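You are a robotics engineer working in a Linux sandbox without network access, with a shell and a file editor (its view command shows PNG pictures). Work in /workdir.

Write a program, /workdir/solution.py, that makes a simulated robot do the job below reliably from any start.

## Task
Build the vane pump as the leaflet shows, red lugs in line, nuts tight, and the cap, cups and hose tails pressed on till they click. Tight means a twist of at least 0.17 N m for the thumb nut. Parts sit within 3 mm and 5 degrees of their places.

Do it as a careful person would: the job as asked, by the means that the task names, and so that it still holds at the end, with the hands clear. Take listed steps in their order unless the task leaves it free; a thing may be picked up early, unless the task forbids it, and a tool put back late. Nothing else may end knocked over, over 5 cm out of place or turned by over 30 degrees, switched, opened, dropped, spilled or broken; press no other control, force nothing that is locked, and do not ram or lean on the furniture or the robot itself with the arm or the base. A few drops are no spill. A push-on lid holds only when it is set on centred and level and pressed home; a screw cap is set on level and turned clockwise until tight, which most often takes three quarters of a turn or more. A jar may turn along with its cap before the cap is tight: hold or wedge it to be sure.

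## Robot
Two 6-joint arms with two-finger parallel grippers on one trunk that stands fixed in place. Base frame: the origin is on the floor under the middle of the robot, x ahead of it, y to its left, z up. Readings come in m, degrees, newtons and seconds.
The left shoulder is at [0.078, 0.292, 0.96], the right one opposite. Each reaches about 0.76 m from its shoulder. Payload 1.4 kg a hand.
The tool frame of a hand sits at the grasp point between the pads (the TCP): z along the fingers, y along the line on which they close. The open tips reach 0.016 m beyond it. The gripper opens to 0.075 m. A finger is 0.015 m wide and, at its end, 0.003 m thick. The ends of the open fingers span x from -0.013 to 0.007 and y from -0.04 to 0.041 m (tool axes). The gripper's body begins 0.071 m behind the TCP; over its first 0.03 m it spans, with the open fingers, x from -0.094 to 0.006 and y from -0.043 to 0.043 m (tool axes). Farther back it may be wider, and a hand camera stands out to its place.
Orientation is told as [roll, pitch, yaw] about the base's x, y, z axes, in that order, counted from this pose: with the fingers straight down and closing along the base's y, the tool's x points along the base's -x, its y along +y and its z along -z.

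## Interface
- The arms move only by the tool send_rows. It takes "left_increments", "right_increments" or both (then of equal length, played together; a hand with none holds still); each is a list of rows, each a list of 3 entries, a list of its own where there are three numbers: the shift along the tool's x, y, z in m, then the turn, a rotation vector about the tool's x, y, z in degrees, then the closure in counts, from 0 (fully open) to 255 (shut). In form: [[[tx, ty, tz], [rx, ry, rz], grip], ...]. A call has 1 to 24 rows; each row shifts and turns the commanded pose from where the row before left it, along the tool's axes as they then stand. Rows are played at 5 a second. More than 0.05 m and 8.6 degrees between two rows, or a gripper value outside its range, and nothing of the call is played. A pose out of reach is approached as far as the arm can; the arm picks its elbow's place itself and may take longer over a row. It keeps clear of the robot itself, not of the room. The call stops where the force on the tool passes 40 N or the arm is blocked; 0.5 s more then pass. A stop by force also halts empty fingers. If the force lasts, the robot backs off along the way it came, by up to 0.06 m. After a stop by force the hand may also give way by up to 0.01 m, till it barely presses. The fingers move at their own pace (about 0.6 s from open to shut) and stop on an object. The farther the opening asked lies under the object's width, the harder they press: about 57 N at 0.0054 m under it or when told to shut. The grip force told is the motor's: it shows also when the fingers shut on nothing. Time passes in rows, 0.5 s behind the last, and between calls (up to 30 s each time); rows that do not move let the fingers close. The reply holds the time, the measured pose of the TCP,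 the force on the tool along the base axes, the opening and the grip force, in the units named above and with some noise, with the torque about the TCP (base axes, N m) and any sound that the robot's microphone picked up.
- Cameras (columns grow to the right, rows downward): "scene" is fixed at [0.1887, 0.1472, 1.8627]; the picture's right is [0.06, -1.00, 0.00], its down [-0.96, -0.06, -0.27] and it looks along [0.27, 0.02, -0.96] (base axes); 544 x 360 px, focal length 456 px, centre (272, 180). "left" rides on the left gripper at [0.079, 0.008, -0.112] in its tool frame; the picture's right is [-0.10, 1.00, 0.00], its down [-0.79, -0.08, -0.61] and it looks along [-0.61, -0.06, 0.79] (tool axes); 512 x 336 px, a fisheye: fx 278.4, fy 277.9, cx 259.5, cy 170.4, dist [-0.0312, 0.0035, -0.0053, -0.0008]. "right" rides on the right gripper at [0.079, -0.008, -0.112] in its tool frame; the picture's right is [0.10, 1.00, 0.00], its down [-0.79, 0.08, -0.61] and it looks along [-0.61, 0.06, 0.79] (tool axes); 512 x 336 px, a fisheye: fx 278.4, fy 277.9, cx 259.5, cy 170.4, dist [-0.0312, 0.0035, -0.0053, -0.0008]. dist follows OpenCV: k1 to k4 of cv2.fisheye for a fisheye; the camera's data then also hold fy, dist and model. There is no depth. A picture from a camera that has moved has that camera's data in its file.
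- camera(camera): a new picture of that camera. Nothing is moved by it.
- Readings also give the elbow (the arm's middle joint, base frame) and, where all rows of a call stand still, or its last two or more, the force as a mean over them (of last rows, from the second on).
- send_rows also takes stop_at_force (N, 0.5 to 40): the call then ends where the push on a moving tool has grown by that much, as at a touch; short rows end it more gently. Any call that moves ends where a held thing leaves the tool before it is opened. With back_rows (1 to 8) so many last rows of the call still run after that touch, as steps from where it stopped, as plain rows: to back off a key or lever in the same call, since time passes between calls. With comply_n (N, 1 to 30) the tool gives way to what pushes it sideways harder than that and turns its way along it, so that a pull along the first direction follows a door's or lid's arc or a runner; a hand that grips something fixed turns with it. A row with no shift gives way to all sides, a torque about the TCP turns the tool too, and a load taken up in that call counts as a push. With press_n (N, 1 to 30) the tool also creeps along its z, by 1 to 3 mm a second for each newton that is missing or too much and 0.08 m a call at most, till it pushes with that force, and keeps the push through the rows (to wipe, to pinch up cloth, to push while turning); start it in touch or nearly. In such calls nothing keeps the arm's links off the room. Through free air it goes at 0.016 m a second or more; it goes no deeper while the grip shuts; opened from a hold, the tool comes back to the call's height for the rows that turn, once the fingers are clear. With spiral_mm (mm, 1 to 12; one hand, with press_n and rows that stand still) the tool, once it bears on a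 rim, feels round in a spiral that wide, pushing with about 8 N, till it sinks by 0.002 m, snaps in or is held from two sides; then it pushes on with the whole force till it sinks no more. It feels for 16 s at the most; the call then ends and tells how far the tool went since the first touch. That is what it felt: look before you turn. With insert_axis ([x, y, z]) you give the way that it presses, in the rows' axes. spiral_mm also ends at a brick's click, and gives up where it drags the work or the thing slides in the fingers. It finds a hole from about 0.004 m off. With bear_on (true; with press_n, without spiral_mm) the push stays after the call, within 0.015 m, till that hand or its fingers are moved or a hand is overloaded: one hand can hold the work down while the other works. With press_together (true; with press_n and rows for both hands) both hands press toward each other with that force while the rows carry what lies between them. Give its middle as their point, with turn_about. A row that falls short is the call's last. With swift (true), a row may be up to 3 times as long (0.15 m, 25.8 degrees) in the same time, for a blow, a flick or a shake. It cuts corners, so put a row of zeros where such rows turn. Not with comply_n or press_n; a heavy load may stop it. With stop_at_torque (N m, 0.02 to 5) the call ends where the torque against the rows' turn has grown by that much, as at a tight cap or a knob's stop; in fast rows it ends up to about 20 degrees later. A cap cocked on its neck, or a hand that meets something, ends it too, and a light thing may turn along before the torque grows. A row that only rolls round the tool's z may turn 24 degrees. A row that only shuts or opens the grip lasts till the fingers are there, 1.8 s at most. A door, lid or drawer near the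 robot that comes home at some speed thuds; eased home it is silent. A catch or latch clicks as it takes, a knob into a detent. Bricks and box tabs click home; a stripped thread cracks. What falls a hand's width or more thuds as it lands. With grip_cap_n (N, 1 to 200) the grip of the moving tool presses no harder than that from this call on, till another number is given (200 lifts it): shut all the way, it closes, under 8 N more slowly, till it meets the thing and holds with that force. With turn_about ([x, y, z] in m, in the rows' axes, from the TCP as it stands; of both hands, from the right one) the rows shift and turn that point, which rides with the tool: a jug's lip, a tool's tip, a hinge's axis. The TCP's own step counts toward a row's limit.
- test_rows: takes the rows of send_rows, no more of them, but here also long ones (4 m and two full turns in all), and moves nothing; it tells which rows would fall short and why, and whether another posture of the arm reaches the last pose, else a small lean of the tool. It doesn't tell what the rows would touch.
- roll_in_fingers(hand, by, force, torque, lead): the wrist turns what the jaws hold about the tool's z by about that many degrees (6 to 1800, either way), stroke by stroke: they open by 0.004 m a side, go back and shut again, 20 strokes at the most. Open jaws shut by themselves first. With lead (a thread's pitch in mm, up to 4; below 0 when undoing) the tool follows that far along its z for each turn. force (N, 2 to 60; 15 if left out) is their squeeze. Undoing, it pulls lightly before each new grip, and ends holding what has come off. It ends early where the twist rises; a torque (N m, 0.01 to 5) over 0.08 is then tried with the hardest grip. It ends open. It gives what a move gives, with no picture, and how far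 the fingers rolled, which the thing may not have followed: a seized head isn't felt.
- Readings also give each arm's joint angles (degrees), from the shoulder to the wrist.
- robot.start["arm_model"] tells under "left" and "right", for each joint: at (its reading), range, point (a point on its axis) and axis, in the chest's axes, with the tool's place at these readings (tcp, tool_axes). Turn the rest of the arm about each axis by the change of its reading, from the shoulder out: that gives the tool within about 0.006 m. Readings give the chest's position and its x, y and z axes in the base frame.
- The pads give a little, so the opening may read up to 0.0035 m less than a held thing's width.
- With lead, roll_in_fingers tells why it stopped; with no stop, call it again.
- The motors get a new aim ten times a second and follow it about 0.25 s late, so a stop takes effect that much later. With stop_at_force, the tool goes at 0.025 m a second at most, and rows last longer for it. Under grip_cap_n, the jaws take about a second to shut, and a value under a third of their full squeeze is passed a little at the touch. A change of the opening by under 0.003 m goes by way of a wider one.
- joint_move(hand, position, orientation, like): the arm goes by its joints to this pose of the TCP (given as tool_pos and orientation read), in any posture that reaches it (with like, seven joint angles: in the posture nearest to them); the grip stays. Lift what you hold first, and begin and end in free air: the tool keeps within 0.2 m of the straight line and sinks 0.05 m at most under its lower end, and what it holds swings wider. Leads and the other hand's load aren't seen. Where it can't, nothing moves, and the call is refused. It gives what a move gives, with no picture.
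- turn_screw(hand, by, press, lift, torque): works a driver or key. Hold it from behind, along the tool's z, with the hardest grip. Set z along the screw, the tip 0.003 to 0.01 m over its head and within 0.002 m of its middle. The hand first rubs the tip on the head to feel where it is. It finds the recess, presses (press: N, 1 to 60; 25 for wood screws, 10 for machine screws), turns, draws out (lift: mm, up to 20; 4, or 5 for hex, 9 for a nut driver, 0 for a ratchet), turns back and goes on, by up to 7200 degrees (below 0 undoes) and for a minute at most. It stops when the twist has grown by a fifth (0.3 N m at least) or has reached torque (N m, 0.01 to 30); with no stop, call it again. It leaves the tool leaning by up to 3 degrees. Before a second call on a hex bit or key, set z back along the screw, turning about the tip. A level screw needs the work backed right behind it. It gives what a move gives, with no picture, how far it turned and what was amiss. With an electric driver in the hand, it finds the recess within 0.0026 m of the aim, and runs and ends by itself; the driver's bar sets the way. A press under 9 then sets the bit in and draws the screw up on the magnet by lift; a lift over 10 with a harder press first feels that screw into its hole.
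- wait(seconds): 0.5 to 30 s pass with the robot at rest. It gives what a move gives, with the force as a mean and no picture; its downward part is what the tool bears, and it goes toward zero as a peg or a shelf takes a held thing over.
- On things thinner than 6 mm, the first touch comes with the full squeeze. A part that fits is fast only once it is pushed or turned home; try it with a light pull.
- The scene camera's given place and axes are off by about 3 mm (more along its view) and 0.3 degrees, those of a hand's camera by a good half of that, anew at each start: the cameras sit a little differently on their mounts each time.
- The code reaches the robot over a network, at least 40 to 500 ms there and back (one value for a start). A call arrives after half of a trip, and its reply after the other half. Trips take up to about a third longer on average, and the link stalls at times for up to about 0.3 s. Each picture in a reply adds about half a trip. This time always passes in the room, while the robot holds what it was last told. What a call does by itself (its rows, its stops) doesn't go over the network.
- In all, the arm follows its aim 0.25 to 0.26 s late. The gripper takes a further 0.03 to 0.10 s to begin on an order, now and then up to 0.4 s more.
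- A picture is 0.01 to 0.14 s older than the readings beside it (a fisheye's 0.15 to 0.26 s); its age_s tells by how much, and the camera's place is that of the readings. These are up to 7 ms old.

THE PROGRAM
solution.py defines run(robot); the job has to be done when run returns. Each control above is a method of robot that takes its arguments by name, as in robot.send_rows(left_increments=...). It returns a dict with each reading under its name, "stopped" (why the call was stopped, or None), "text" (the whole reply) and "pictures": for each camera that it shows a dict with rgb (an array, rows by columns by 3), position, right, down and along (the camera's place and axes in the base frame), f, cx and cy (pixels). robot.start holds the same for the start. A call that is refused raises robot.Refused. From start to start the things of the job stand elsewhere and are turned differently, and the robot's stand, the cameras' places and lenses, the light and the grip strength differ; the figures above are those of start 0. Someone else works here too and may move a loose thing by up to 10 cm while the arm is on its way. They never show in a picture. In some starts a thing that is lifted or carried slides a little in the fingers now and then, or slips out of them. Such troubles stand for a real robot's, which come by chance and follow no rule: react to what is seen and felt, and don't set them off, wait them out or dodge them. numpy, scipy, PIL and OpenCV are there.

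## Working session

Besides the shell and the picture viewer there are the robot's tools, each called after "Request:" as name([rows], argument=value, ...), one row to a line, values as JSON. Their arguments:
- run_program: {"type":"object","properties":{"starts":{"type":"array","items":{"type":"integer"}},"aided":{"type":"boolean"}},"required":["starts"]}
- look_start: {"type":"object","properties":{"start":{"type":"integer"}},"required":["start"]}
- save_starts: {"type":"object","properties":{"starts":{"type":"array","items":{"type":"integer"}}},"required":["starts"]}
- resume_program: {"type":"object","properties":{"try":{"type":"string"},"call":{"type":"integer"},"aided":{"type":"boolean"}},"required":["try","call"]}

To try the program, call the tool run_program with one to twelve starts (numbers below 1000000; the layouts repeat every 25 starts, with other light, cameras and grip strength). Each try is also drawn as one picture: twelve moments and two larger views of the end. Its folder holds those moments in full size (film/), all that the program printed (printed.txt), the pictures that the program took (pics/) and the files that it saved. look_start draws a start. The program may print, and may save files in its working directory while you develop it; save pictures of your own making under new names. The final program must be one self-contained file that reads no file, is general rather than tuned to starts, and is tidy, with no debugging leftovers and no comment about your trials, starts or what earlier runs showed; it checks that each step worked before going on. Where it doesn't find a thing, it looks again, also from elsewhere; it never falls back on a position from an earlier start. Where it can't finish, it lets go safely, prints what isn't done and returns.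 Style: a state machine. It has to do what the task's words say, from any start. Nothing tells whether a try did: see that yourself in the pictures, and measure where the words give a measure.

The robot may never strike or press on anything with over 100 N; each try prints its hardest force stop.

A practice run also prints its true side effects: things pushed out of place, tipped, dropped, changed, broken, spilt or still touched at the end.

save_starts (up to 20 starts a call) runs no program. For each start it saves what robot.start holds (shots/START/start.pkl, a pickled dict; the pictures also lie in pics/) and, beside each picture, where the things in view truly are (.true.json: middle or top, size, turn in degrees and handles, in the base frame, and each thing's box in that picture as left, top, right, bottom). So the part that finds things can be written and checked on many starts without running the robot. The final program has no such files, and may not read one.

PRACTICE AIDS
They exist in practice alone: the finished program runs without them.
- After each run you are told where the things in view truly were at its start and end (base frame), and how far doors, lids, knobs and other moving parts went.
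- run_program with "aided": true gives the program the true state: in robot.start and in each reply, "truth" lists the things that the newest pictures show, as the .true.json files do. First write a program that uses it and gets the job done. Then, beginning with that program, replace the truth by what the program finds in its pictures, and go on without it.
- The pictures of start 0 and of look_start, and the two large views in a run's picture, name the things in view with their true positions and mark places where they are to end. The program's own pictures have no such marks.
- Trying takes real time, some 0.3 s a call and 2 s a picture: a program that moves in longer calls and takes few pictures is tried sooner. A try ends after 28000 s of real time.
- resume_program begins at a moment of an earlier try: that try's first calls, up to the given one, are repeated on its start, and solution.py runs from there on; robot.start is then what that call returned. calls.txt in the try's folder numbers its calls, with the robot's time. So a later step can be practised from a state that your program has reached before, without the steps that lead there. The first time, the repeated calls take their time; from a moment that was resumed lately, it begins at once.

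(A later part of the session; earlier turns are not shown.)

```bash
cd /workdir; cat src/70_job.py
```

```text
# ---------------------------------------------------------------- the job

SURVEY = {"left": [(0.27, 0.12, 0, -6), (0.40, 0.12, -10, 0), (0.51, 0.16, -15, 14), (0.515, 0.40, 5, 13),
                   (0.40, 0.42, 0, 0), (0.27, 0.40, 0, -6)],
          "right": [(0.27, -0.10, 0, -6), (0.40, -0.10, 0, 0), (0.50, -0.13, 15, 14), (0.52, -0.33, 0, 12),
                    (0.40, -0.33, 0, 0), (0.27, -0.33, 0, -6)]}


def viewpoint(arm, point, aside, lean):
    """A pose from which the arm's camera shows a point, about so many degrees aside and leaning; or None."""
    facing, options = heading(point - arm_axis(arm.side)), []
    for share, slant, distance in itertools.product((1, 0.75, 0.5), (0, 10, 20, 30), (0.24, 0.27, 0.3, 0.34)):
        R = hand_axes(facing + aside * share, slant)
        T = pose(point - R @ carry(arm.mount, unit(np.array([0, -0.22, 1])) * distance), R)
        q = arm.joints_for(T)
        if joint_room(q) > 2 and q[2] > STRETCHED - 4 and T[2, 3] > TABLE + 0.145 and T[0, 3] > 0.24 and (T @ arm.mount)[0, 3] > 0.2:
            options.append((abs(aside) * (1 - share) / 30 + abs(slant - lean) / 10 + distance * 20, T))
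    return min(options, key=lambda option: option[0], default=(0, None))[1]


State = enum.Enum("State", "SURVEY SEARCH CHOOSE APPROACH GRASP CARRY SET_DOWN INSERT PRESS RELEASE SCREW INSPECT CHECK PUSH "
                           "RECOVER FINISH")


class Job:
    """The state machine: each state is a method that does its step, checks it and names the next state."""

    def __init__(self, robot):
        self.robot, self.arms = robot, [Arm(robot, side) for side in SIGN]
        self.arm, self.bench, self.load, self.given_up, self.unsure = self.arms[0], None, None, False, []
        self.begin_step()

    def begin_step(self):
        self.tries, self.failed, self.stray, self.felt = collections.Counter(), [], None, None
        self.entered = self.tight = self.pump_lost = False
        for arm in self.arms:
            arm.clicked = False

    def run(self):
        state = State.SURVEY
        while state:
            dbg("#", state.name, "t", max(arm.reply["time"] for arm in self.arms), "call", self.robot.n, dbg_cpu())
            try:
                state = getattr(self, state.name.lower())()
            except Exception as trouble:
                dbg(traceback.format_exc() * (not isinstance(trouble, Interrupted)), end="")
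                print(f"{state.name} was interrupted: {trouble}")
                state = State.RECOVER if self.may("recover", 6) else State.FINISH if self.may("finish", 2) else None
        left = SEATS[len(self.bench.fitted) if self.bench else 0:]
        for label, seats in (("Not done: ", left), ("Not seen in its place: ", self.unsure)):
            if seats:
                print(label + ", ".join(seat.kind.name for seat in seats))

    @property
    def seat(self):
        return SEATS[len(self.bench.fitted)]

    def may(self, what, times):
        """Counts another try at something for the present part; whether that many are allowed."""
        self.tries[what] += 1
        return self.tries[what] <= times

    def use(self, arm):
        if arm is not self.arm:
            self.arm.park(self.bench and self.bench.relief())
            self.arm = arm
        return arm

    def sweep(self, count):
        """Pictures of the whole bench, from other angles at each count."""
        pictures, aside = [], (0, 20, -20)[(count - 1) % 3]
        for arm in sorted(self.arms, key=lambda arm: arm is not self.arm):
            for x, y, yaw, lean in SURVEY[arm.side]:
                self.use(arm).travel(arm.true_pose(pose([x, y, 0.93], hand_axes(yaw + aside, lean))), rest=2, opening=0)
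                pictures.append(arm.picture())
        return pictures

    def sight_seat(self):
        """The pump's pose, and how many mm over its seat the present part shows, or None where it is not clear."""
        seat, bench, picture = self.seat, self.bench, self.arm.picture()
        pump = bench.sight_pump([picture], [(seat.kind.shape, bench.pump @ seat.place)])
        pump = bench.pump if pump is None else pump
        height, score = height_seen(picture, seat, pump, [(bench.pump_shape, shifted(pump, -3 * MM * UP))])
        dbg_shot(picture, [(seat.kind.shape, shifted(pump @ seat.place, UP * height * MM))], "check")
        dbg("   seen h %.1f score %.2f" % (height, score), dbg_truth(self))
        return pump, height if score > {VANE: 0.55, DOWEL: 0.33}.get(seat.kind, 0.4) else None

    def go_over_seat(self):
        """Brings the fingertips of the better arm over the seat; tells the pose, on the pump, in which they bear on its part."""
        seat, relief = self.seat, self.bench.relief()
        arm, tool = fingertip_hold(self.arms, relief, seat.kind, self.bench.pump @ seat.place)
        self.use(arm).travel(shifted(tool, UP * (seat.hover + 2) * MM), relief, opening=seat.kind.spread_to_push)
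        return inverse(self.bench.pump) @ tool

    # ------------------------------------------------------------ finding

    def survey(self):
        if not self.may("survey", 3):
            return State.FINISH
        for arm in self.arms if self.tries["survey"] == 1 else ():
            arm.find_mount(self.robot.start["pictures"][arm.side])
            arm.park()
        pictures = self.sweep(self.tries["survey"])
        for arm in self.arms:
            learn_wood(arm, pictures)
        calibration = find_pump(self.arms, pictures)
        if calibration is None:
            return State.SURVEY
        for arm, (aside, lean) in itertools.product(self.arms[::-1], ((-65, 0), (0, 25), (65, 0))):
            if (view := viewpoint(arm, calibration.pump[:3, 3] + UP * 0.03, aside, lean)) is not None:
                self.use(arm).travel(view, rest=2)
                pictures.append(arm.picture())
                calibration.learn(pictures[-1])
        for picture in pictures:
            picture.arm.place(picture)
        self.bench = Bench(calibration, pictures)
        dbg("pump", calibration.values[-3:], len(self.bench.things), "things")
        return State.CHOOSE

    def search(self):
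        """Finds the loose parts anew; one that is missing after it was tried in its seat may have stayed there."""
        if not self.may("search", 5):
            return State.FINISH
        bench, kind, self.pump_lost = self.bench, self.seat.kind, False
        before = list(bench.things)  # dbg
        bench.renew(self.sweep(self.tries["search"]))
        dbg_search(self, before)
        missing = sum(seat.kind is kind for seat in SEATS[len(bench.fitted):]) > len(bench.things_of(kind))
        return State.INSPECT if missing and self.tries["insert"] and self.may("inspect", 1) else State.CHOOSE

    def choose(self):
        if len(self.bench.fitted) == len(SEATS) or not self.may("fetch", 14):
            return State.FINISH
        self.route = Route(self.arms, self.bench, self.seat, self.failed)
        wanted = [self.stray] if self.stray in self.bench.things else self.bench.things_of(self.seat.kind)
        self.pick = self.route.start(wanted) or self.clearing_pick(wanted)
        if self.pick is None:
            return State.SEARCH
        dbg("##", len(self.bench.fitted), self.pick.thing.kind.name, self.pick.arm.side, np.array(self.route.note), self.pick.arm.joints_for(self.pick.tool).round(), "at", self.pick.thing.middle * 1e3, "rest", self.pick.thing.rest, "makeshift" * int(self.pick.makeshift))
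        return State.APPROACH

    def clearing_pick(self, wanted):
        """A pick that takes another part out of the hand's way to one of these, or None."""
        for other in self.bench.things:
            blocked = [thing for thing in wanted if thing is not other and math.dist(thing.middle, other.middle) < 0.25]
            if self.route.start(blocked, other):
                route = Route(self.arms, self.bench, next(seat for seat in SEATS if seat.kind is other.kind))
                if pick := route.start([other]):
                    self.route, pick.makeshift = route, True
                    return pick
        return None

    # ------------------------------------------------------------ fetching

    def approach(self):
        pick, thing, arm = self.pick, self.pick.thing, self.use(self.pick.arm)
        arm.travel(shifted(pick.tool, UP * 0.04), self.bench.relief(), opening=pick.opening)
        picture, blockers = arm.picture(), near(self.bench.solids(thing), thing.middle)
        seen, fit = glimpse(picture, thing, 4, 5, blockers)
        dbg("   hover %.2f %.2f/%d" % (seen.score, fit.support, fit.seen), twist_between(thing.pose, seen.pose, thing.middle)[2:], "miss", arm.miss(shifted(pick.tool, UP * 0.04)))
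        dbg_shot(picture, [seen.solid], "hover")
        if seen.score < 0.25:
            return State.SEARCH
        change = twist_between(thing.pose, seen.pose, thing.middle)
        pick.follow(seen.pose)
        self.doubt = fit.doubt
        return State.CHOOSE if np.linalg.norm(change[3:]) > 7 or abs(change[2]) > 8 else State.GRASP

    def grasp(self):
        pick, thing, arm = self.pick, self.pick.thing, self.arm
        arm.settle(shifted(pick.tool, UP * 0.03), 3.0)
        arm.settle(pick.tool, 2.2, 2)
        picture = arm.picture()
        fit = Fit(picture, thing.kind.shape, thing.pose, self.doubt + spread([0.1] * 3, [0.5] * 3), thing.middle,
                  blockers=near(self.bench.solids(thing), thing.middle))
        dbg("   at %.2f/%d" % (fit.support, fit.seen), twist_between(thing.pose, fit.pose, thing.middle)[2:])
        dbg_shot(picture, [(thing.kind.shape, fit.pose)], "at")
        pick.follow(thing.settled(fit.pose).pose)
        if fit.support > 0.25:
            if np.linalg.norm(arm.miss(pick.tool)) > 2.8:
                arm.settle(pick.tool, 2.2, 2)
            arm.ease()
            arm.open_to(0, grip_cap_n=thing.kind.squeeze)
        load = Load(pick)
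        dbg("   closed %.1f %.1f" % (arm.width, arm.squeeze), arm.miss(pick.tool))
        if not load.firm:
            arm.open_to(pick.opening)
            arm.rise(40)
            return State.CHOOSE if self.may("miss", 1) else State.SEARCH
        self.load, self.felt, self.entered = load, None, False
        self.bench.things.remove(thing)
        self.route.relief = self.bench.relief()
        load.bear()
        arm.rise(35)
        picture = arm.picture()
        load.measure(picture)
        dbg_shot(picture, [(load.kind.shape, load.pose)], "held")
        return State.CARRY if load.firm else State.RECOVER

    def carry(self):
        """Takes the part over its seat, or to a free place if it had better be gripped anew."""
        load, arm = self.load, self.arm
        doubtful = (load.slide > 4.5 or self.tries["insert"] == 3) and self.tries["set down"] < 2
        reluctance = np.inf if load.makeshift or self.given_up or self.pump_lost else 99 * doubtful
        self.goal = self.route.destination(load, reluctance) or Goal(self.pick.thing.pose, 0, False)
        dbg("   goal lift %.1f" % self.goal.lift, self.goal.is_seat, np.array(self.route.note), "slide %.1f" % load.slide)
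        height = self.seat.hover if self.goal.is_seat else 25
        arm.travel(load.tool_for(shifted(self.goal.pose, UP * height * MM)), self.route.relief, carry(load.place, load.kind.points))
        if not load.firm:
            return State.RECOVER
        return State.INSERT if self.goal.is_seat else State.SET_DOWN

    def has_slid(self, picture, *behind):
        """Measures the held part; whether its way has to be planned anew."""
        before = self.load.place
        self.load.measure(picture, *behind)
        return math.dist(before[:3, 3], self.load.place[:3, 3]) > 3 * MM and self.may("replan", 4)

    def set_down(self):
        load, arm, picture = self.load, self.arm, self.arm.picture()
        if self.has_slid(picture):
            return State.CARRY
        dbg_shot(picture, [(load.kind.shape, load.pose)], "down")
        tool = load.tool_for(self.goal.pose)
        arm.settle(shifted(tool, UP * 6 * MM), 2.0, 2)
        arm.reach([arm.joints_for(shifted(tool, UP * z * MM)) for z in (4, 2, 0, -1.5, -1)], 1, pushes=downward([0, 0, 0, 0, 1.5]))
        if not load.firm:
            return State.RECOVER
        thing = Thing(load.kind, self.goal.pose).settled(shifted(load.pose, UP * (self.goal.pose - load.pose)[2, 3]))
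        dbg("   down", arm.miss(tool))
        load.let_go(self.route.relief)
        self.load = None
        self.bench.things.append(Thing(load.kind, load.kind.like_rest(thing.pose)))
        self.tries.update(["set down"] + ["insert"] * (self.tries["insert"] == 3))
        arm.rise(40, rest=0)
        return State.FINISH if self.given_up else State.SEARCH if self.pump_lost else State.CHOOSE

    # ------------------------------------------------------------ fitting

    def insert(self):
        load, seat, bench, picture = self.load, self.seat, self.bench, self.arm.picture()
        known, pump = bench.pump, bench.sight_pump([picture], [(load.kind.shape, load.pose)])
        self.pump_lost = pump is None and self.may("lose pump", 1)
        pump = known if pump is None else pump
        slid = self.has_slid(picture, bench.pump_shape, pump)
        dbg_shot(picture, [(load.kind.shape, load.pose), (self.bench.pump_shape, pump)], "over")
        if slid or self.pump_lost or bench.pump is not known and self.may("replan", 4):
            self.route.relief = bench.relief()
            return State.CARRY
        if not self.may("insert", 8):
            return State.FINISH
        goal = pump @ inverse(known) @ self.goal.pose
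        way = self.way = Insertion.easiest(load, seat, pump, goal, self.route.relief, self.tries["insert"] - 1)
        self.nut_foot, self.nut_height, self.arm.clicked = goal[:3, 3], 6.0, False
        self.entered = way.work_in(self.goal.lift)
        if not self.entered:
            self.failed.append(way.seated)
            way.withdraw()
            if way.height > seat.mouths[0] + 3:
                return State.CARRY
        return State.PRESS if seat.hold == "click" else State.RELEASE

    def press(self):
        self.way.press((8, 12, 16), 2)
        return State.RELEASE

    def release(self):
        dbg("   release", self.way.now, "h %.1f" % self.way.height)
        self.load.let_go(self.route.relief)
        self.load = None
        if self.seat.hold == "thread":
            return State.SCREW
        self.arm.rise(45)
        return State.CHECK

    def screw(self):
        relief = self.bench.relief()
        spanner = min((Spanner(arm, relief, self.nut_foot, self.nut_height) for arm in self.arms),
                      key=lambda each: each.cost + 0.5 * (each.arm is not self.arm))
        dbg("   spanner %.1f lean %d %d..%d" % (spanner.cost, spanner.lean, spanner.first, spanner.last), spanner.arm.side)
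        if spanner.arm is not self.arm:
            self.arm.rise(45)
            self.use(spanner.arm).travel(spanner.tool(spanner.middle, 45), relief, opening=30)
            spanner.foot = carry(self.sight_seat()[0], self.seat.place[:3, 3])
        self.tight = spanner.tighten()
        self.arm.rise(45)
        return State.CHECK

    def push(self):
        """Bears down on the part with the fingertips, which also tells how high it sits."""
        seat, tool = self.seat, self.go_over_seat()
        pump, height = self.sight_seat()
        touch = Touch(self.arm, pump @ tool, carry(pump @ seat.place, UP * seat.kind.shoulder * MM), flat(0))
        if touch.feel_from(seat.mouths[0] + 6 if height is None else height + 7):
            touch.press((6, 12, 18, 24) if seat.hold else (4, 8, 12), 0.5, seat.twist)
        self.felt = touch.now[2]
        dbg("   felt", touch.now)
        self.arm.rise(50)
        return State.CHECK

    def inspect(self):
        self.go_over_seat()
        return State.CHECK

    def is_in_place(self, seen):
        """Judges the present part by the height at which it was seen and felt, and by what else was felt and heard."""
        seat, looks_right = self.seat, seen is not None and seen < 2
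        feels_right = self.felt is not None and -4 < self.felt < 2.6
        if seat.hold:
            return (self.tight or self.arm.clicked) and (seen is None or seen < 3 or feels_right)
        if seat.kind is BEARING:
            return feels_right and (seen is None or seen < 3)
        if seat.kind is VANE and seen is None:
            return self.entered or feels_right and self.tries["inspect"] > 0
        return looks_right or feels_right

    def check(self):
        """Goes on only if the present part is in its place."""
        seat, (pump, seen) = self.seat, self.sight_seat()
        height = seen if self.felt is None else self.felt
        dbg("   check", seen, self.felt, self.entered, self.tight, self.arm.clicked, "OK" if self.is_in_place(seen) else "BAD")
        if self.is_in_place(seen):
            self.unsure += [seat] * (seat.kind is VANE and seen is None and not self.entered)
            self.bench.fit(seat)
            self.begin_step()
            return State.CHOOSE
        if seat.kind is VANE and seen is None and not self.tries["inspect"]:
            return State.SEARCH
        if seat.hold == "thread" and seen is not None and self.may("screw", 2):
            self.nut_foot, self.nut_height = carry(pump, seat.place[:3, 3]), seen
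            return State.SCREW
        if seat.hold != "thread" and (self.felt is None or height > -4) and self.may("push", 3 + 2 * self.tries["take back"]):
            return State.PUSH
        if height is None or height < -4:
            self.felt = None
            return State.SEARCH
        if seat.hold == "thread" or not self.may("take back", 2):
            return State.FINISH
        self.stray = Thing(seat.kind, shifted(pump @ seat.place, UP * max(height, 0) * MM))
        self.bench.things.append(self.stray)
        return State.CHOOSE

    # ------------------------------------------------------------ troubles and the end

    def recover(self):
        """Gets the hand clear, keeping hold of a part that is still between the fingers and comes along."""
        arm, load = self.arm, self.load
        if load and arm.width > 2 and arm.squeeze > 5:
            if not load.firm:
                load.width, load.makeshift = arm.width, True
            start = arm.reading[2, 3]
            arm.rise(25)
            if arm.reading[2, 3] > start + 12 * MM:
                return State.CARRY
        self.load, arm.weight = None, 0.0
        if arm.width > 2 and arm.squeeze > 5:
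            arm.ease()
            arm.open_to(opening_for(arm.width, 4))
        arm.rise(50)
        return State.SEARCH if self.bench else State.SURVEY

    def finish(self):
        if self.load and not self.given_up:
            self.given_up = True
            return State.CARRY
        if self.load:
            self.load.let_go(self.route.relief)
        for arm in self.arms:
            arm.park(self.bench and self.bench.relief())
        return None


def run(robot):
    Job(robot).run()
```

```bash
cd /workdir; cat src/60_hand.py
```

```text
# ---------------------------------------------------------------- a part in the fingers

class Load:
    """A part between an arm's fingers; place is its pose in the tool's frame."""

    def __init__(self, pick):
        """The pads have just closed, and have corrected all of the hand's miss that they can."""
        self.arm, self.kind, self.width, self.makeshift = pick.arm, pick.thing.kind, pick.width, pick.makeshift
        miss = inverse(self.arm.pose) @ pick.tool
        left = pose(miss[:3, 3] * [1, 0, 1], from_rotvec(to_rotvec(miss[:3, :3]) * [0, 1, 0]))
        self.place = self.first_place = left @ inverse(pick.tool) @ pick.thing.pose

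    @property
    def pose(self):
        return self.arm.pose @ self.place

    @property
    def firm(self):
        return abs(self.arm.width - self.width) < 2.8 and self.arm.squeeze > 5

    @property
    def slide(self):
        """How many mm it has moved between the pads."""
        return math.dist(carry(self.place @ inverse(self.first_place), PAD), PAD) / MM

    def tool_for(self, T):
        return T @ inverse(self.place)

    def bear(self):
        self.arm.weight, self.arm.load_point = self.kind.weight, carry(self.place, self.kind.middle)

    def let_go(self, relief):
        """Opens the fingers as wide as is useful and as there is room for."""
        arm, arm.weight = self.arm, 0.0
        arm.ease()
        openings = opening_for(self.width, np.array([2.5, 4, 5.5, 7]))
        depths = [relief.depths(arm.pose[None], hand_points(arm.side, opening))[1, 0] for opening in openings]
        arm.open_to(max(opening for opening, depth in zip(openings, depths) if depth <= max(depths[0] + 0.5, 0)))

    def measure(self, picture, *behind):
        """Sees how the part lies in the fingers, also if it has slid or swung there; behind is a known shape and its pose."""
        picture = picture.without_edges(*behind) if behind else picture
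        expected, pivot, axes = picture.tool @ self.place, carry(picture.tool, PAD), picture.tool[:3, :3]
        yaw, shape = 2 if self.kind.period else 0.5, self.kind.shape
        fit = Fit(picture, shape, expected, spread([0.5, 0.8, yaw], [1, 0.4, 1], axes), pivot)
        slid = max((Fit(picture, shape, shifted(picture.tool @ self.first_place, -UP * slide * MM),
                        spread([0.7, 4, yaw], [1.5, 0.4, 1.5], axes), pivot, reach=6) for slide in range(0, 16, 3)),
                   key=lambda each: each.support * min(each.seen, 12))
        dbg("   held", *(f"{f.support:.2f}/{f.seen:.0f} {np.kron(np.eye(2), axes.T) @ twist_between(expected, f.pose, pivot)}" for f in (fit, slid)))
        if slid.support > max(fit.support + 0.12, 0.45):
            fit = slid
        self.place = inverse(picture.tool) @ fit.pose


# ---------------------------------------------------------------- working a part into its seat

class Touch:
    """Moves the hand in touch with a part on the pump.

    Its poses are told from the one that it has with the part seated: mm along three axes of which the last points up,
    then degrees of tilt, yaw and roll about the pivot."""

    def __init__(self, arm, seated, pivot, ahead):
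        self.arm, self.seated, self.pivot = arm, seated, pivot
        self.axes = np.stack([ahead, np.cross(UP, ahead), UP], 1)

    def tool(self, x, y, z, tilt=0.0, yaw=0.0, roll=0.0):
        R = from_rotvec(self.axes @ np.radians([roll, tilt, 0])) @ turn("z", yaw)
        return shifted(turned_about(self.seated, R, self.pivot), self.axes @ [x, y, z] * MM)

    @property
    def now(self):
        twist = twist_between(self.seated, self.arm.pose, self.pivot)
        return np.r_[twist[3:] @ self.axes, (twist[:3] @ self.axes)[[1, 2, 0]]]

    def check(self):
        if self.arm.stopped:
            raise Interrupted(self.arm.stopped)

    def follow(self, poses, down=0.0, ahead=0.0, across=0.0, point=None):
        """Goes through these poses, pushing the part with so many newtons in all of them or in each."""
        forces = np.stack(np.broadcast_arrays(ahead, across, np.negative(down), np.zeros(len(poses)))[:3], 1) @ self.axes.T
        lever = (self.pivot if point is None else point) - self.seated[:3, 3]
        self.arm.reach([self.arm.joints_for(self.tool(*each)) for each in poses], 0, pushes=np.c_[np.cross(lever, forces), forces])
        self.check()

    def feel_from(self, height):
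        """Comes down from this height till the hand bears on something; whether that was no lower than the seated part."""
        self.arm.settle(self.tool(0, 0, height), 1.8)
        while (z := self.now[2]) > -4:
            self.follow([(0, 0, z - step) for step in (2, 4, 6, 7.5, 9, 7)], [0] * 5 + [2])
            if self.now[2] > z - 7:
                break
        return self.now[2] > -4

    def press(self, forces, rock, twist=0):
        """Presses ever harder, rocking and twisting by so many degrees, till the part clicks."""
        for newtons in forces:
            if self.arm.clicked:
                break
            x, y, z = self.now[:3]
            self.follow([(x, y, z, rock * tilt, twist * roll, rock * roll)
                         for tilt, roll in ((0, 0), (1, 0), (0, 1), (-1, 0), (0, -1), (0, 0))], newtons)
            dbg("   press", newtons, self.now, self.arm.force, self.arm.clicked)
        x, y, z = self.now[:3]
        self.follow([(x, y, z + 1)] * 3, [5, 3, 1.5])


class Insertion(Touch):
    """Guides a held part into its seat by feel; the first of its axes points to the part's low side."""

    TOUCH = 3.0

    def __init__(self, load, seat, goal, pivot, low):
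        super().__init__(load.arm, load.tool_for(goal), pivot, low)
        self.load, self.seat, self.goal = load, seat, goal
        self.sense, self.early = 1 if seat.peg else -1, 0.0

    @classmethod
    def easiest(cls, load, seat, pump, goal, relief, rank=0):
        """The way in that leaves the hand most room; the low side had best face the arm."""
        arm, ways = load.arm, []
        facing = 180 - SIGN[arm.side] * arm.joints_for(load.tool_for(goal))[0]
        lows = [heading(pump[:, 0]) + low for low in seat.lows] if seat.lows else facing + np.arange(0, 360, 45)
        for low, pivot in zip(lows, itertools.cycle(seat.pivots)):
            way = cls(load, seat, goal, carry(pump, [*np.multiply(pivot, MM), seat.place[2, 3]]), flat(low))
            tools = np.array([way.tool(x, 0, seat.mouths[0], seat.tilt) for x in (-4, 4)])
            cost = tool_costs(arm, relief, tools, round(arm.width), rise=12)[0].max()
            ways.append((min(cost, 99) + abs(wrap(low - facing)) / 120, way))
        ways.sort(key=lambda entry: entry[0])
        dbg("   way", [f"{c:.1f}@{wrap(heading(w.axes[:, 0]) - facing):.0f}" for c, w in ways[:3]], arm.joints.round())
        return ways[rank % 2 * (ways[1][0] < ways[0][0] + 4)][1]

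    @property
    def height(self):
        """Of the part over its seat, in mm, going by where it was felt to meet the mouth."""
        return self.now[2] - self.early

    def check(self):
        super().check()
        if not self.load.firm:
            raise Interrupted("the part has left the fingers")

    def land(self, x, y, z, free):
        """Sets the tilted part down at this place; in free air, the hand first corrects its miss."""
        tilt, start = self.seat.tilt, self.now
        if free and start[2] > z + 14 and math.hypot(*start[:2]) > 4:
            self.arm.settle(self.tool(0, 0, start[2]), 3.5, 2)
        rows = [(*start[:2], height) for height in np.arange(start[2] + 7, z + 11, 7)]
        rows += [(x, y, height) for height in np.arange(z + 20, start[2] - 2, 8)[::-1]]
        rows += [(x, y, z + 12, tilt / 2), (x, y, z + 10, tilt), (x, y, z + 7, tilt), (x, y, z + 5, tilt)]
        if free:
            self.arm.reach([self.arm.joints_for(self.tool(*row)) for row in rows], 2)
            dbg("     hover", self.now[:3] - rows[-1][:3])
            if np.linalg.norm((self.now[:3] - rows[-1][:3]) * [1, 1, 0.6]) > 1.6:
                self.arm.settle(self.tool(*rows[-1]), 1.8, 2)
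            rows = []
        rows += [(x, y, z + height, tilt) for height in (3, 1.5, 0, -1.2, -2.2, -1)]
        self.follow(rows, [0] * (len(rows) - 1) + [0.8 * self.TOUCH])

    def enter(self, mouth, aside):
        """Lands the tilted part short of the mouth, drags it till its low edge catches, and stands it up."""
        tilt, (dx, y), drag = self.seat.tilt, aside, self.sense * self.seat.drag * self.TOUCH
        near, far = self.sense * (dx - self.seat.short), self.sense * (dx + min(self.seat.short, 3))
        dip = 4 * math.sin(math.radians(tilt))
        self.land(near, y, mouth + self.early + dip, mouth == self.seat.mouths[0])
        landed = self.now
        self.early = max(landed[2] - dip - mouth, -2.0)
        level = mouth + self.early + dip
        self.follow([(x, y, level, tilt) for x in np.linspace(near, far, 6)[1:]], self.TOUCH, drag * np.array([0.5, 0.8, 1, 1, 1]))
        if self.now[2] > level - 1.5 and self.sense * self.now[0] < dx + 1:
            dbg("     lags", self.now[:3] - [0, 0, mouth])
            self.follow([(far, y, level, tilt)] * 4, self.TOUCH, drag * np.array([1.2, 1.4, 1.6, 1.6]))
        caught = self.now
        if math.hypot(caught[0] - far, caught[1] - y) < 8:
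            x, y, z = (far + caught[0]) / 2, (y + caught[1]) / 2, min(level - dip, caught[2])
            self.follow([(x * share, y, z, tilt * share) for share in (0.66, 0.33, 0)] + [(0, y, z - 1), (0, y, z - 2)],
                        self.TOUCH, drag * np.array([0.8, 0.6, 0.4, 0, 0]))
        dbg("   try", aside, landed[:3] - [0, 0, mouth], caught[:3] - [0, 0, mouth], self.now - [0, 0, mouth, 0, 0, 0])
        return math.hypot(*self.now[:2]) < 7 and self.height < mouth - 2.5

    def sink(self, height, slack, tries=4):
        """Lowers the part to this height, rocking and turning it ever more where it sticks."""
        stuck, yaw, phases = 0, 0.0, np.arange(1, 9) * math.pi / 4
        while self.height > height + (slack if stuck else 1.5) and not self.arm.clicked:
            if stuck == tries:
                return False
            x, y, z = self.now[:3]
            rock, twist = 1 + 0.7 * stuck, self.seat.twist * (min(1 + 0.5 * stuck, 2) if stuck else 0.3)
            depths = np.maximum(z - np.arange(1, 9) * (0.5 if stuck else 1.5), height + self.early - 1)
            rows = [(x, y, depth, rock * math.cos(a) * (a < 6), yaw + twist * math.sin(a), rock * math.sin(a))
                    for depth, a in zip(depths, phases)]
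            side = 1.5 * max(stuck - 1, 0) * (phases < 6)
            self.follow(rows, 4 + 1.5 * stuck, side * np.cos(2 * phases), side * np.sin(2 * phases), self.goal[:3, 3])
            dbg("   sink", self.now, "h %.1f" % self.height, self.arm.force)
            stuck, yaw = (stuck + 1, yaw) if self.now[2] > z - 1.5 else (0, self.now[4])
        return True

    def start_thread(self):
        """Turns a nut that sits on the tip of its stud; whether it then stays there under a light pull."""
        x, y, z = self.now[:3]
        if math.hypot(x, y) > 7 or self.height < self.seat.mouths[0] - 7:
            return False
        self.follow([(x, y, z, 0, -yaw) for yaw in range(6, 61, 6)], 3)
        x, y, z, _, yaw, _ = self.now
        self.follow([(x, y, z + 2, 0, yaw)] * 3, [-2, -5, -5])
        dbg("   started", np.array([x, y, z - self.seat.mouths[0]]), "pull", self.now[:3] - [x, y, z], self.arm.force)
        return self.seat.mouths[0] - 7.5 < z - self.early and self.now[2] < z + 5.5

    def work_in(self, lift):
        """Whether the part could be brought as far down as the fingers can follow, which is lift mm over its seat."""
        seat = self.seat
        for mouth, below in zip(seat.mouths, [mouth + 6 for mouth in seat.mouths[1:]] + [lift]):
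            for aside in ((0, 0), (-2, 0), (0, 2.5), (0, -2.5)):
                inside = self.arm.clicked or self.enter(mouth, aside)
                if seat.hold == "thread":
                    inside = self.start_thread()
                elif not inside and len(seat.pivots) > 1:
                    inside = self.sink(mouth - 8, 0, 2)
                if inside:
                    break
            else:
                return False
            if seat.hold != "thread" and not self.sink(below, min(6.0 if lift > 5 or seat.hold else 3.0, (mouth - below) / 2)):
                return False
        return True

    def withdraw(self):
        x, y, z, _, yaw, _ = self.now
        self.follow([(x, y, height, 0, yaw) for height in np.arange(z, self.seat.hover + self.early, 4)] or [self.now])


def fingertip_hold(arms, relief, kind, T):
    """The arm and the tool's pose that best bear with the fingertips on a part at pose T."""
    top = carry(T, UP * kind.shoulder * MM)
    slants = list(itertools.product(range(-180, 180, 15), (12, 20, 30, 40)))
    tools = np.array([pose(top, hand_axes(yaw, lean)) @ at(-PAD_SIDE, 0, -PAD_END) for yaw, lean in slants])
    costs = np.array([tool_costs(arm, relief, shifted(tools, 3 * MM * UP), kind.spread_to_push)[0] for arm in arms])
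    k, best = np.unravel_index(costs.argmin(), costs.shape)
    dbg("   fingertips", arms[k].side, slants[best], "%.1f" % costs.min())
    if np.isinf(costs.min()):
        raise Interrupted("there is no room for the hand over the seat")
    return arms[k], tools[best]


class Spanner:
    """Runs a nut down its stud and tightens it, in strokes of the whole hand about the stud."""

    SEATED, TIGHT = 0.15, 0.3

    def __init__(self, arm, relief, foot, height):
        """foot is where the nut's foot will lie once it is tight, and height how many mm it has yet to go."""
        self.arm, self.foot, self.turned = arm, foot, (6 - height) * 360
        yaws, options = np.arange(-150, 151, 5), []
        for lean in range(0, 56, 5):
            self.lean = lean
            costs = tool_costs(arm, relief, np.array([self.tool(yaw, 2) for yaw in yaws]), 30, rise=8)[0]
            options += [(costs[first:first + count].max() / 3.5 + 30 / count, lean, yaws[first], yaws[first + count - 1])
                        for count in range(7, 30, 2) for first in range(len(yaws) - count)]
        self.cost, self.lean, self.last, self.first = min(options)

    @property
    def height(self):
        return max(6.0 - self.turned / 360, 0.0)

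    @property
    def middle(self):
        return (self.first + self.last) / 2

    @property
    def yaw(self):
        return heading(np.cross(self.arm.pose[:3, 1], UP))

    def tool(self, yaw, height):
        return pose(self.foot + UP * (19 + height) * MM, hand_axes(yaw, self.lean)) @ pose(-PAD)

    def arc(self, start, end, pace):
        """Joint angles for a swing from one yaw to another, by so many degrees a row."""
        yaws = np.linspace(start, end, math.ceil(abs(end - start) / pace) + 1)
        return [self.arm.joints_for(self.tool(yaw, self.height)) for yaw in yaws]

    def stroke(self, start, end, squeeze, pace, **options):
        """Grips the nut at one yaw and turns it toward another; tells the torque that it met."""
        arm, tool = self.arm, self.tool(start, self.height)
        arm.reach(self.arc(self.yaw, start, 8), 2, grip_for(30), grip_first=True)
        opened = arm.miss(tool)  # dbg
        if np.linalg.norm(arm.miss(tool) * [1, 1, 0.6]) > 2.5:
            arm.anchor()
            arm.settle(tool, 3.0, 2)
        if math.hypot(*arm.miss(tool)[:2]) > 6 or abs(self.yaw - start) > 6:
            dbg("   caught", arm.miss(tool), self.yaw - start)
            self.first -= 20
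            if self.first < self.last + 20:
                raise Interrupted("the open fingers catch on something beside the nut")
            return 0.0
        arm.reach(self.arc(start, end, pace)[1:], 1, 255, np.zeros(6), grip_first=True, grip_cap_n=squeeze, **options)
        torque = (arm.torque + np.cross(arm.pose[:3, 3] - self.foot, arm.force))[2]
        drawn = arm.miss(self.tool(self.yaw, self.height)) * [1, 1, 0]
        dbg("   stroke %.0f..%.0f" % (start, end), opened, arm.miss(self.tool(self.yaw, self.height)), "lag %.1f tq %.2f" % (self.yaw - end, torque), arm.force, "w %.1f %.0f" % (arm.width, arm.squeeze), "turned %.0f" % self.turned)
        if abs(arm.width - 21.3) > 2.5 and not arm.stopped:
            raise Interrupted("the nut is not between the fingers")
        self.foot = self.foot + unit(drawn) * np.clip(np.linalg.norm(drawn) - 3, 0, 4) / 2 * MM
        self.turned += start - self.yaw
        return self.SEATED if arm.stopped else torque

    def tighten(self):
        """Whether the nut ends tight; the fingers end open."""
        torques = []
        if abs(self.arm.width - 33) > 8:
            self.arm.open_to(30)
        yaw = np.clip(self.yaw, self.last, self.first)
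        if self.arm.miss(self.tool(yaw, self.height))[2] > 20:
            self.arm.settle(self.tool(yaw, self.height + 20), 3.0)
        self.arm.move(self.tool(yaw, self.height), 15, rest=0)
        while self.turned < 3200 and len(torques) < 12 and not self.is_tight(torques):
            if torques and torques[-1] >= self.SEATED:
                torques.append(self.stroke(self.middle + 8, self.middle - 8, 48, 4))
            else:
                options = {"stop_at_torque": self.SEATED} if self.turned > 1500 else {}
                if self.stroke(self.first, self.last, 32, 8, **options) >= self.SEATED and self.turned > 1200:
                    torques.append(self.SEATED)
        self.arm.ease()
        self.arm.open_to(32)
        return self.is_tight(torques)

    def is_tight(self, torques):
        return max(torques, default=0) > self.TIGHT or sum(torque > 0.8 * self.TIGHT for torque in torques) > 2
```

```bash
cd /workdir; cat src/50_plan.py
```

```text
# ---------------------------------------------------------------- room for the hand

class Relief:
    """Heights over the bench on a millimetre grid, widened sideways by each of four margins."""

    MARGINS, CORNER, SIZE = (1, 3, 7, 14), np.array([0.0, -0.8, TABLE]), (1050, 1700)

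    def __init__(self, solids, clutter):
        self.layers = np.zeros((len(self.MARGINS), *self.SIZE), np.uint8)
        pieces = [(carry(T, piece) - self.CORNER) / MM for shape, T in solids for piece in shape.pieces()]
        for piece in sorted(pieces, key=lambda piece: piece[:, 2].max()):
            hull = cv2.convexHull(np.round(piece[:, [1, 0]] * 8).astype(np.int32))
            top = int(np.clip(round(piece[:, 2].max()), 0, 255))
            for layer, margin in zip(self.layers, self.MARGINS):
                cv2.fillConvexPoly(layer, hull, top, shift=3)
                cv2.polylines(layer, [hull], True, top, 2 * margin, shift=3)
        onto = np.c_[np.eye(2) * CELL, (BENCH[0, 0] - self.CORNER)[1::-1]] / MM
        for layer, margin in zip(self.layers, self.MARGINS):
            wide = cv2.dilate(clutter, np.ones((2 * round(margin * MM / CELL) + 1,) * 2))
            np.maximum(layer, cv2.warpAffine(wide, onto, self.SIZE[::-1], borderMode=cv2.BORDER_REPLICATE), out=layer)

    def depths(self, poses, points):
        """For each margin and pose, how many mm the deepest of these points lies under the relief."""
        R, offset = np.float32(poses[:, :3, :3]), np.float32((poses[:, :3, 3:] - self.CORNER[:, None]) / MM)
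        x, y, z = np.moveaxis(R @ np.float32(points.T / MM) + offset, 1, 0)
        cells = (np.clip(x + 0.5, 0, self.SIZE[0] - 1).astype(np.int32) * self.SIZE[1]
                 + np.clip(y + 0.5, 0, self.SIZE[1] - 1).astype(np.int32))
        return np.array([(layer.ravel()[cells] - z).max(1) for layer in self.layers])


def box_points(xs, ys, zs, spacing):
    axes = [np.linspace(a, b, math.ceil((b - a) / spacing) + 1) for a, b in (xs, ys, zs)]
    grid = np.stack(np.meshgrid(*axes), -1).reshape(-1, 3)
    return grid[((grid == grid.min(0)) | (grid == grid.max(0))).any(1)]


@functools.lru_cache(maxsize=None)
def hand_points(side, opening):
    """Points on the outside of the hand, in the tool's frame."""
    finger = [(x, y, PAD_END - 0.8) for x in np.linspace(-PAD_SIDE, PAD_SIDE, 4) for y in (0, 3)]
    for z in (*range(10, -30, -5), *range(-32, -70, -8)):
        back, thickness = -6.4 + 0.675 * (z - 16.4), np.interp(z, [-62, -50, -12, 12], [26, 23.5, 7.7, 3])
        finger += list(box_points((back, 8), (0, thickness), (z, z), 6 if z > -30 else 9))
    parts = [finger_points(finger, sign, opening) for sign in (1, -1)]
    parts += [box_points((-94, 8), (-46, 46), (-112, -68), 13), box_points((-86, 0), (-42, 42), (-205, -125), 21),
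              carry(nominal_mount(side), box_points((-17, 17), (-12, 12), (-25, 1), 9) * MM) / MM,
              box_points((16, 56), (-15, 15), (-130, -112), 15)]
    return np.concatenate(parts) * MM


def tool_costs(arm, relief, tools, openings, most_lift=0.0, lift_cost=0.0, rise=40):
    """How awkward each of these tool poses is, and by how many mm it must be raised to be clear."""
    costs, lifts = np.full(len(tools), np.inf), np.zeros(len(tools))
    level = np.flatnonzero((np.abs(tools[:, 2, 1]) < 0.2) & (tools[:, 2, 2] < -0.4))
    q, high = arm.rough_joints(tools[level]), arm.rough_joints(shifted(tools[level], UP * rise * MM))
    room, bend = np.minimum(joint_room(q), joint_room(high)), np.minimum(q, high)[:, 2] - LOWEST[2]
    lean = np.degrees(np.arctan2(-tools[level, 2, 0], -tools[level, 2, 2]))
    across = np.maximum(-SIGN[arm.side] * tools[level, 1, 3] - 0.05, 0) / 0.1
    strain = (((lean - 15) / 30) ** 2 + ((q[:, 4] - 90) / 45) ** 2 + (q[:, 5] / 110) ** 2 + across ** 2
              + sum(np.maximum(1 - left / ample, 0) ** 2 * cost for left, ample, cost in ((room, 15, 2), (bend, 35, 2), (bend, 20, 6))))
    openings = np.broadcast_to(openings, len(tools))[level]
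    for opening in np.unique(openings):
        chosen = (openings == opening) & (room > 0)
        needs = np.maximum(relief.depths(tools[level[chosen]], hand_points(arm.side, opening)) + 1, 0)
        options = np.where(needs <= most_lift, needs * lift_cost + [[5], [2], [0.6], [0]], np.inf)
        costs[level[chosen]] = strain[chosen] + options.min(0)
        lifts[level[chosen]] = np.take_along_axis(needs, options.argmin(0)[None], 0)[0]
    return costs, lifts


# ---------------------------------------------------------------- what is where

PLATFORM = Shape().prism(rectangle(0, 178, -800, 800), 0, 140), pose(UP * TABLE)


class Bench:
    """The pump as far as it is built, the loose parts, and all else on the bench."""

    def __init__(self, calibration, pictures):
        self.calibration, self.pump, self.fitted, self.things, self.stands = calibration, calibration.pump, [], [], []
        self.pump_shape, overview = base_shape(), Overview(pictures, self.pump_solids())
        self.find_stands(overview)
        self.bare = overview.bare | covered(self.solids(), 10)
        self.top = ~widened(~widened(self.bare, 60), 57)
        self.find_things(overview, self.top)
        self.bare = (self.bare | covered(self.solids(), 25)) & self.top
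        self.clutter = self.clutter_heights()
        self.foreign = widened(~self.bare, 15) & (len(self.things) == len(SEATS))

    def clutter_heights(self):
        """Whatever hides the wood may rise as a leaflet leans, or as a wall where no wood lies before it."""
        hidden = cv2.morphologyEx(np.uint8(~self.bare), cv2.MORPH_OPEN, np.ones((5, 5))) > 0
        rows = np.arange(len(hidden))[:, None]
        last_wood = np.maximum.accumulate(np.where(hidden, -1, rows))
        heights = np.where(hidden & (last_wood >= 0), 20 + 1.43 * (rows - last_wood) * CELL / MM, 0)
        return np.uint8(np.minimum(np.where(hidden.mean(0) > 0.95, 255, heights), 255))

    def sight_pump(self, pictures, blockers=()):
        """The pump's pose as these pictures show it, or None; if it has been moved, its new place is noted."""
        def fit_at(T, picture):
            return locate(picture, self.pump_shape, T, self.calibration.doubt(picture) * 4, blockers)

        fit = fit_at(self.pump, max(pictures, key=lambda picture: share_shown(picture, BASE, self.pump)
                                    / math.dist(picture.eye[:3, 3], self.pump[:3, 3])))
        dbg("   pump %.2f/%d" % (fit.support, fit.seen), twist_between(self.pump, fit.pose, pictures[0].tool[:3, 3]))
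        if fit.support < 0.6:
            guesses = [self.pump @ at(0, 0, 0, yaw) for yaw in (0, -12, 12)] + pump_guesses(pictures)
            rough, picture = best_fit(pictures, self.pump_shape, guesses, blockers)
            other = fit_at(on_table(rough.pose), picture)
            dbg("   pump anew %.2f %.2f/%d" % (rough.support, other.support, other.seen), twist_between(self.pump, other.pose, self.pump[:3, 3]))
            if other.support > max(fit.support + 0.1, 0.55) and other.seen > 80:
                fit = other
        if fit.support < 0.42 or fit.seen < 40:
            return None
        moved = twist_between(self.pump, fit.pose, self.pump[:3, 3])
        if fit.support > 0.55 and math.hypot(*moved[3:5]) + 2 * abs(moved[2]) > 6:
            dbg("   PUMP MOVED", moved)
            self.pump = on_table(fit.pose)
        return fit.pose

    def pump_solids(self):
        return [(BASE, self.pump)] + [(seat.kind.shape, self.pump @ seat.place) for seat in self.fitted]

    def solids(self, *but):
        return (self.pump_solids() + [(stand.shape, T) for stand, T in self.stands]
                + [thing.solid for thing in self.things if thing not in but])

    def relief(self, *but):
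        return Relief(self.solids(*but) + [PLATFORM], self.clutter)

    def things_of(self, kind):
        return [thing for thing in self.things if thing.kind is kind]

    def fit(self, seat):
        self.fitted.append(seat)
        self.pump_shape.add(seat.kind.shape, seat.place)

    def find_stands(self, overview):
        before, self.stands = dict(self.stands), []
        for stand in (RACK, HOLDER):
            free = ~covered([(other.shape, T) for other, T in self.stands], 12)
            if (T := overview.stand(stand, free, before.get(stand))) is not None:
                self.stands.append((stand, T))

    def find_things(self, overview, where):
        kinds, self.things = [seat.kind for seat in SEATS[len(self.fitted):]], []
        nearness = np.clip(1 - (np.linalg.norm(BENCH - self.pump[:3, 3], axis=-1) - 0.38) / 0.3, 0.3, 1)
        self.things = overview.things(kinds, self.stands, self.solids(), where * nearness * ~covered([(BASE, self.pump)], 2))

    def renew(self, pictures):
        """Finds all loose things anew, away from what else has lain on the bench from the start."""
        self.sight_pump(pictures)
        overview = Overview(pictures, self.pump_solids())
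        self.find_stands(overview)
        self.find_things(overview, (self.top & (self.clutter == 0)) * np.where(self.foreign, 0.4, 1))

    def spots(self, kind):
        """Free places at which a part can be set down."""
        free = self.bare & ~covered(self.solids(), 0)
        room = cv2.distanceTransform(np.pad(np.uint8(free), 1), cv2.DIST_L2, 3)[1:-1, 1:-1] * CELL - kind.radius
        score = np.minimum(room, 0.06) - 0.05 * np.linalg.norm(BENCH[..., :2] - [0.38, 0], axis=-1)
        spots = []
        while len(spots) < 8 and (score := np.where(room > 0.03, score, -1)).max() > -1:
            spots.append(np.float64(BENCH[np.unravel_index(score.argmax(), score.shape)]))
            room[np.linalg.norm(BENCH - spots[-1], axis=-1) < 0.08] = 0
        return spots


# ---------------------------------------------------------------- choosing grasps

def opening_for(width, gap):
    return np.minimum(np.round(width + 2 * gap), 75)


class Holds:
    """For each grasp of a part at pose T, the cost of the best of its like poses, that pose and the hand's lift.

    Tool poses near the shunned ones cost more; a turning part needs room for a sixth of a turn."""

    def __init__(self, arm, relief, kind, T, grasps, openings, *limits, turning=False, shunned=()):
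        like = T @ kind.symmetries
        tools = like[:, None] @ grasps
        found = tool_costs(arm, relief, tools.reshape(-1, 4, 4), np.tile(openings, len(like)), *limits)
        costs, lifts = (values.reshape(len(like), -1) for values in found)
        for tool in shunned:
            costs = costs + 1.5 * np.exp(4 * ((tools[..., :3, :3] * tool[:3, :3]).sum((-1, -2)) - 3))
        if turning:
            costs = np.max([np.roll(costs, steps, 0) for steps in range(5)], 0)
        best, each = costs.argmin(0), np.arange(len(grasps))
        self.costs, self.poses, self.lifts = costs[best, each], like[best], lifts[best, each]


class Pick:
    """How to take a part: the arm, the tool's pose, the width gripped and the opening before.

    A makeshift grip only serves to set the part down elsewhere."""

    def __init__(self, thing, arm, tool, width, opening, makeshift):
        self.thing, self.arm, self.tool, self.width, self.opening = thing, arm, tool, width, opening
        self.makeshift = makeshift

    def follow(self, T):
        """The part has been seen at this pose."""
        self.tool, self.thing.pose = T @ inverse(self.thing.pose) @ self.tool, T


Goal = collections.namedtuple("Goal", "pose lift is_seat")


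class Route:
    """The easiest way of a part to its seat, if need be by setting it down and taking it anew."""

    EASY, REGRASP = 8.0, 4.0

    def __init__(self, arms, bench, seat, failed=()):
        """failed lists the tool's poses in which the part would not go in."""
        self.arms, self.bench, self.seat, self.kind, self.relief = arms, bench, seat, seat.kind, bench.relief()
        self.failed = failed
        self.direct = np.array([self.at_seat(arm, self.kind.grasps, self.kind.widths).costs for arm in arms])
        self.makeshift = (self.kind.shallow > 0) | (self.kind.widths < self.kind.widths[0])
        self.direct[:, self.makeshift] = np.inf

    def at_seat(self, arm, grasps, widths):
        return Holds(arm, self.relief, self.kind, self.bench.pump @ self.seat.place, grasps, opening_for(widths, 2.5),
                     self.seat.drop, 0.1, self.seat.hover, turning=self.seat.hold == "thread", shunned=self.failed)

    def at_rest(self, arm, relief, T, gap):
        most_lift = 4.0 if T[2, 2] ** 2 > 0.5 else 10.0
        holds = Holds(arm, relief, self.kind, T, self.kind.grasps, opening_for(self.kind.widths, gap), most_lift, 0.5, 30)
        holds.costs += self.kind.shallow
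        return holds

    def stops(self):
        """Poses in which the part can be set down, the costs from there on, and with them those of each grasp."""
        poses = [pose(spot, turn("z", yaw)) @ rest for spot in self.bench.spots(self.kind) for rest in self.kind.rests
                 for yaw in range(0, self.kind.period or (1 if rest[2, 2] ** 2 > 0.5 else 360), 45)]
        costs = np.array([[self.at_rest(arm, self.relief, T, 9).costs for arm in self.arms] for T in poses])
        costs, onward = costs.reshape(-1, *self.direct.shape), self.direct
        for _ in range(3):
            values = (costs + onward).min((1, 2)) + self.REGRASP
            onward = np.minimum(self.direct, (costs + values[:, None, None]).min(0, initial=np.inf))
        return poses, values, onward

    def start(self, things, *absent):
        """The best pick of one of these parts, were some others absent; or None."""
        picks = []
        for thing in things:
            relief = self.bench.relief(thing, *absent)
            picks += [(thing, k, gap, self.at_rest(arm, relief, thing.pose, gap), extra)
                      for k, arm in enumerate(self.arms) for gap, extra in ((9, 0), (4, 1.5))]
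        if not picks:
            return None
        totals = np.array([holds.costs + extra + self.direct[k] for _, k, _, holds, extra in picks])
        if totals.min() > self.EASY:
            totals = np.array([holds.costs + extra + self.stops[2][k] for _, k, _, holds, extra in picks])
        best, g = np.unravel_index(totals.argmin(), totals.shape)
        thing, k, gap, holds, _ = picks[best]
        self.note = (totals.min(), holds.costs[g], self.direct[k][g], holds.lifts[g])  # dbg
        if np.isinf(totals.min()):
            return None
        tool, width = shifted(holds.poses[g] @ self.kind.grasps[g], UP * holds.lifts[g] * MM), self.kind.widths[g]
        return Pick(thing, self.arms[k], tool, width, opening_for(width, gap), self.makeshift[g])

    def destination(self, load, reluctance):
        """The goal for a held part, or None; reluctance is a cost for going straight to the seat."""
        arm, grasps, widths = load.arm, inverse(load.place)[None], np.array([load.width])
        seat = self.at_seat(arm, grasps, widths)
        options = [(seat.costs[0] + reluctance, seat)]
        for T, value in zip(*self.stops[:2]) if options[0][0] > self.EASY else ():
            holds = Holds(arm, self.relief, self.kind, T, grasps, opening_for(widths, 4), 1.5)
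            options.append((holds.costs[0] + min(value, 80), holds))
        cost, holds = min(options, key=lambda option: option[0])
        self.note = cost, seat.costs[0]  # dbg
        return None if np.isinf(cost) else Goal(holds.poses[0], holds.lifts[0], holds is seat)
```

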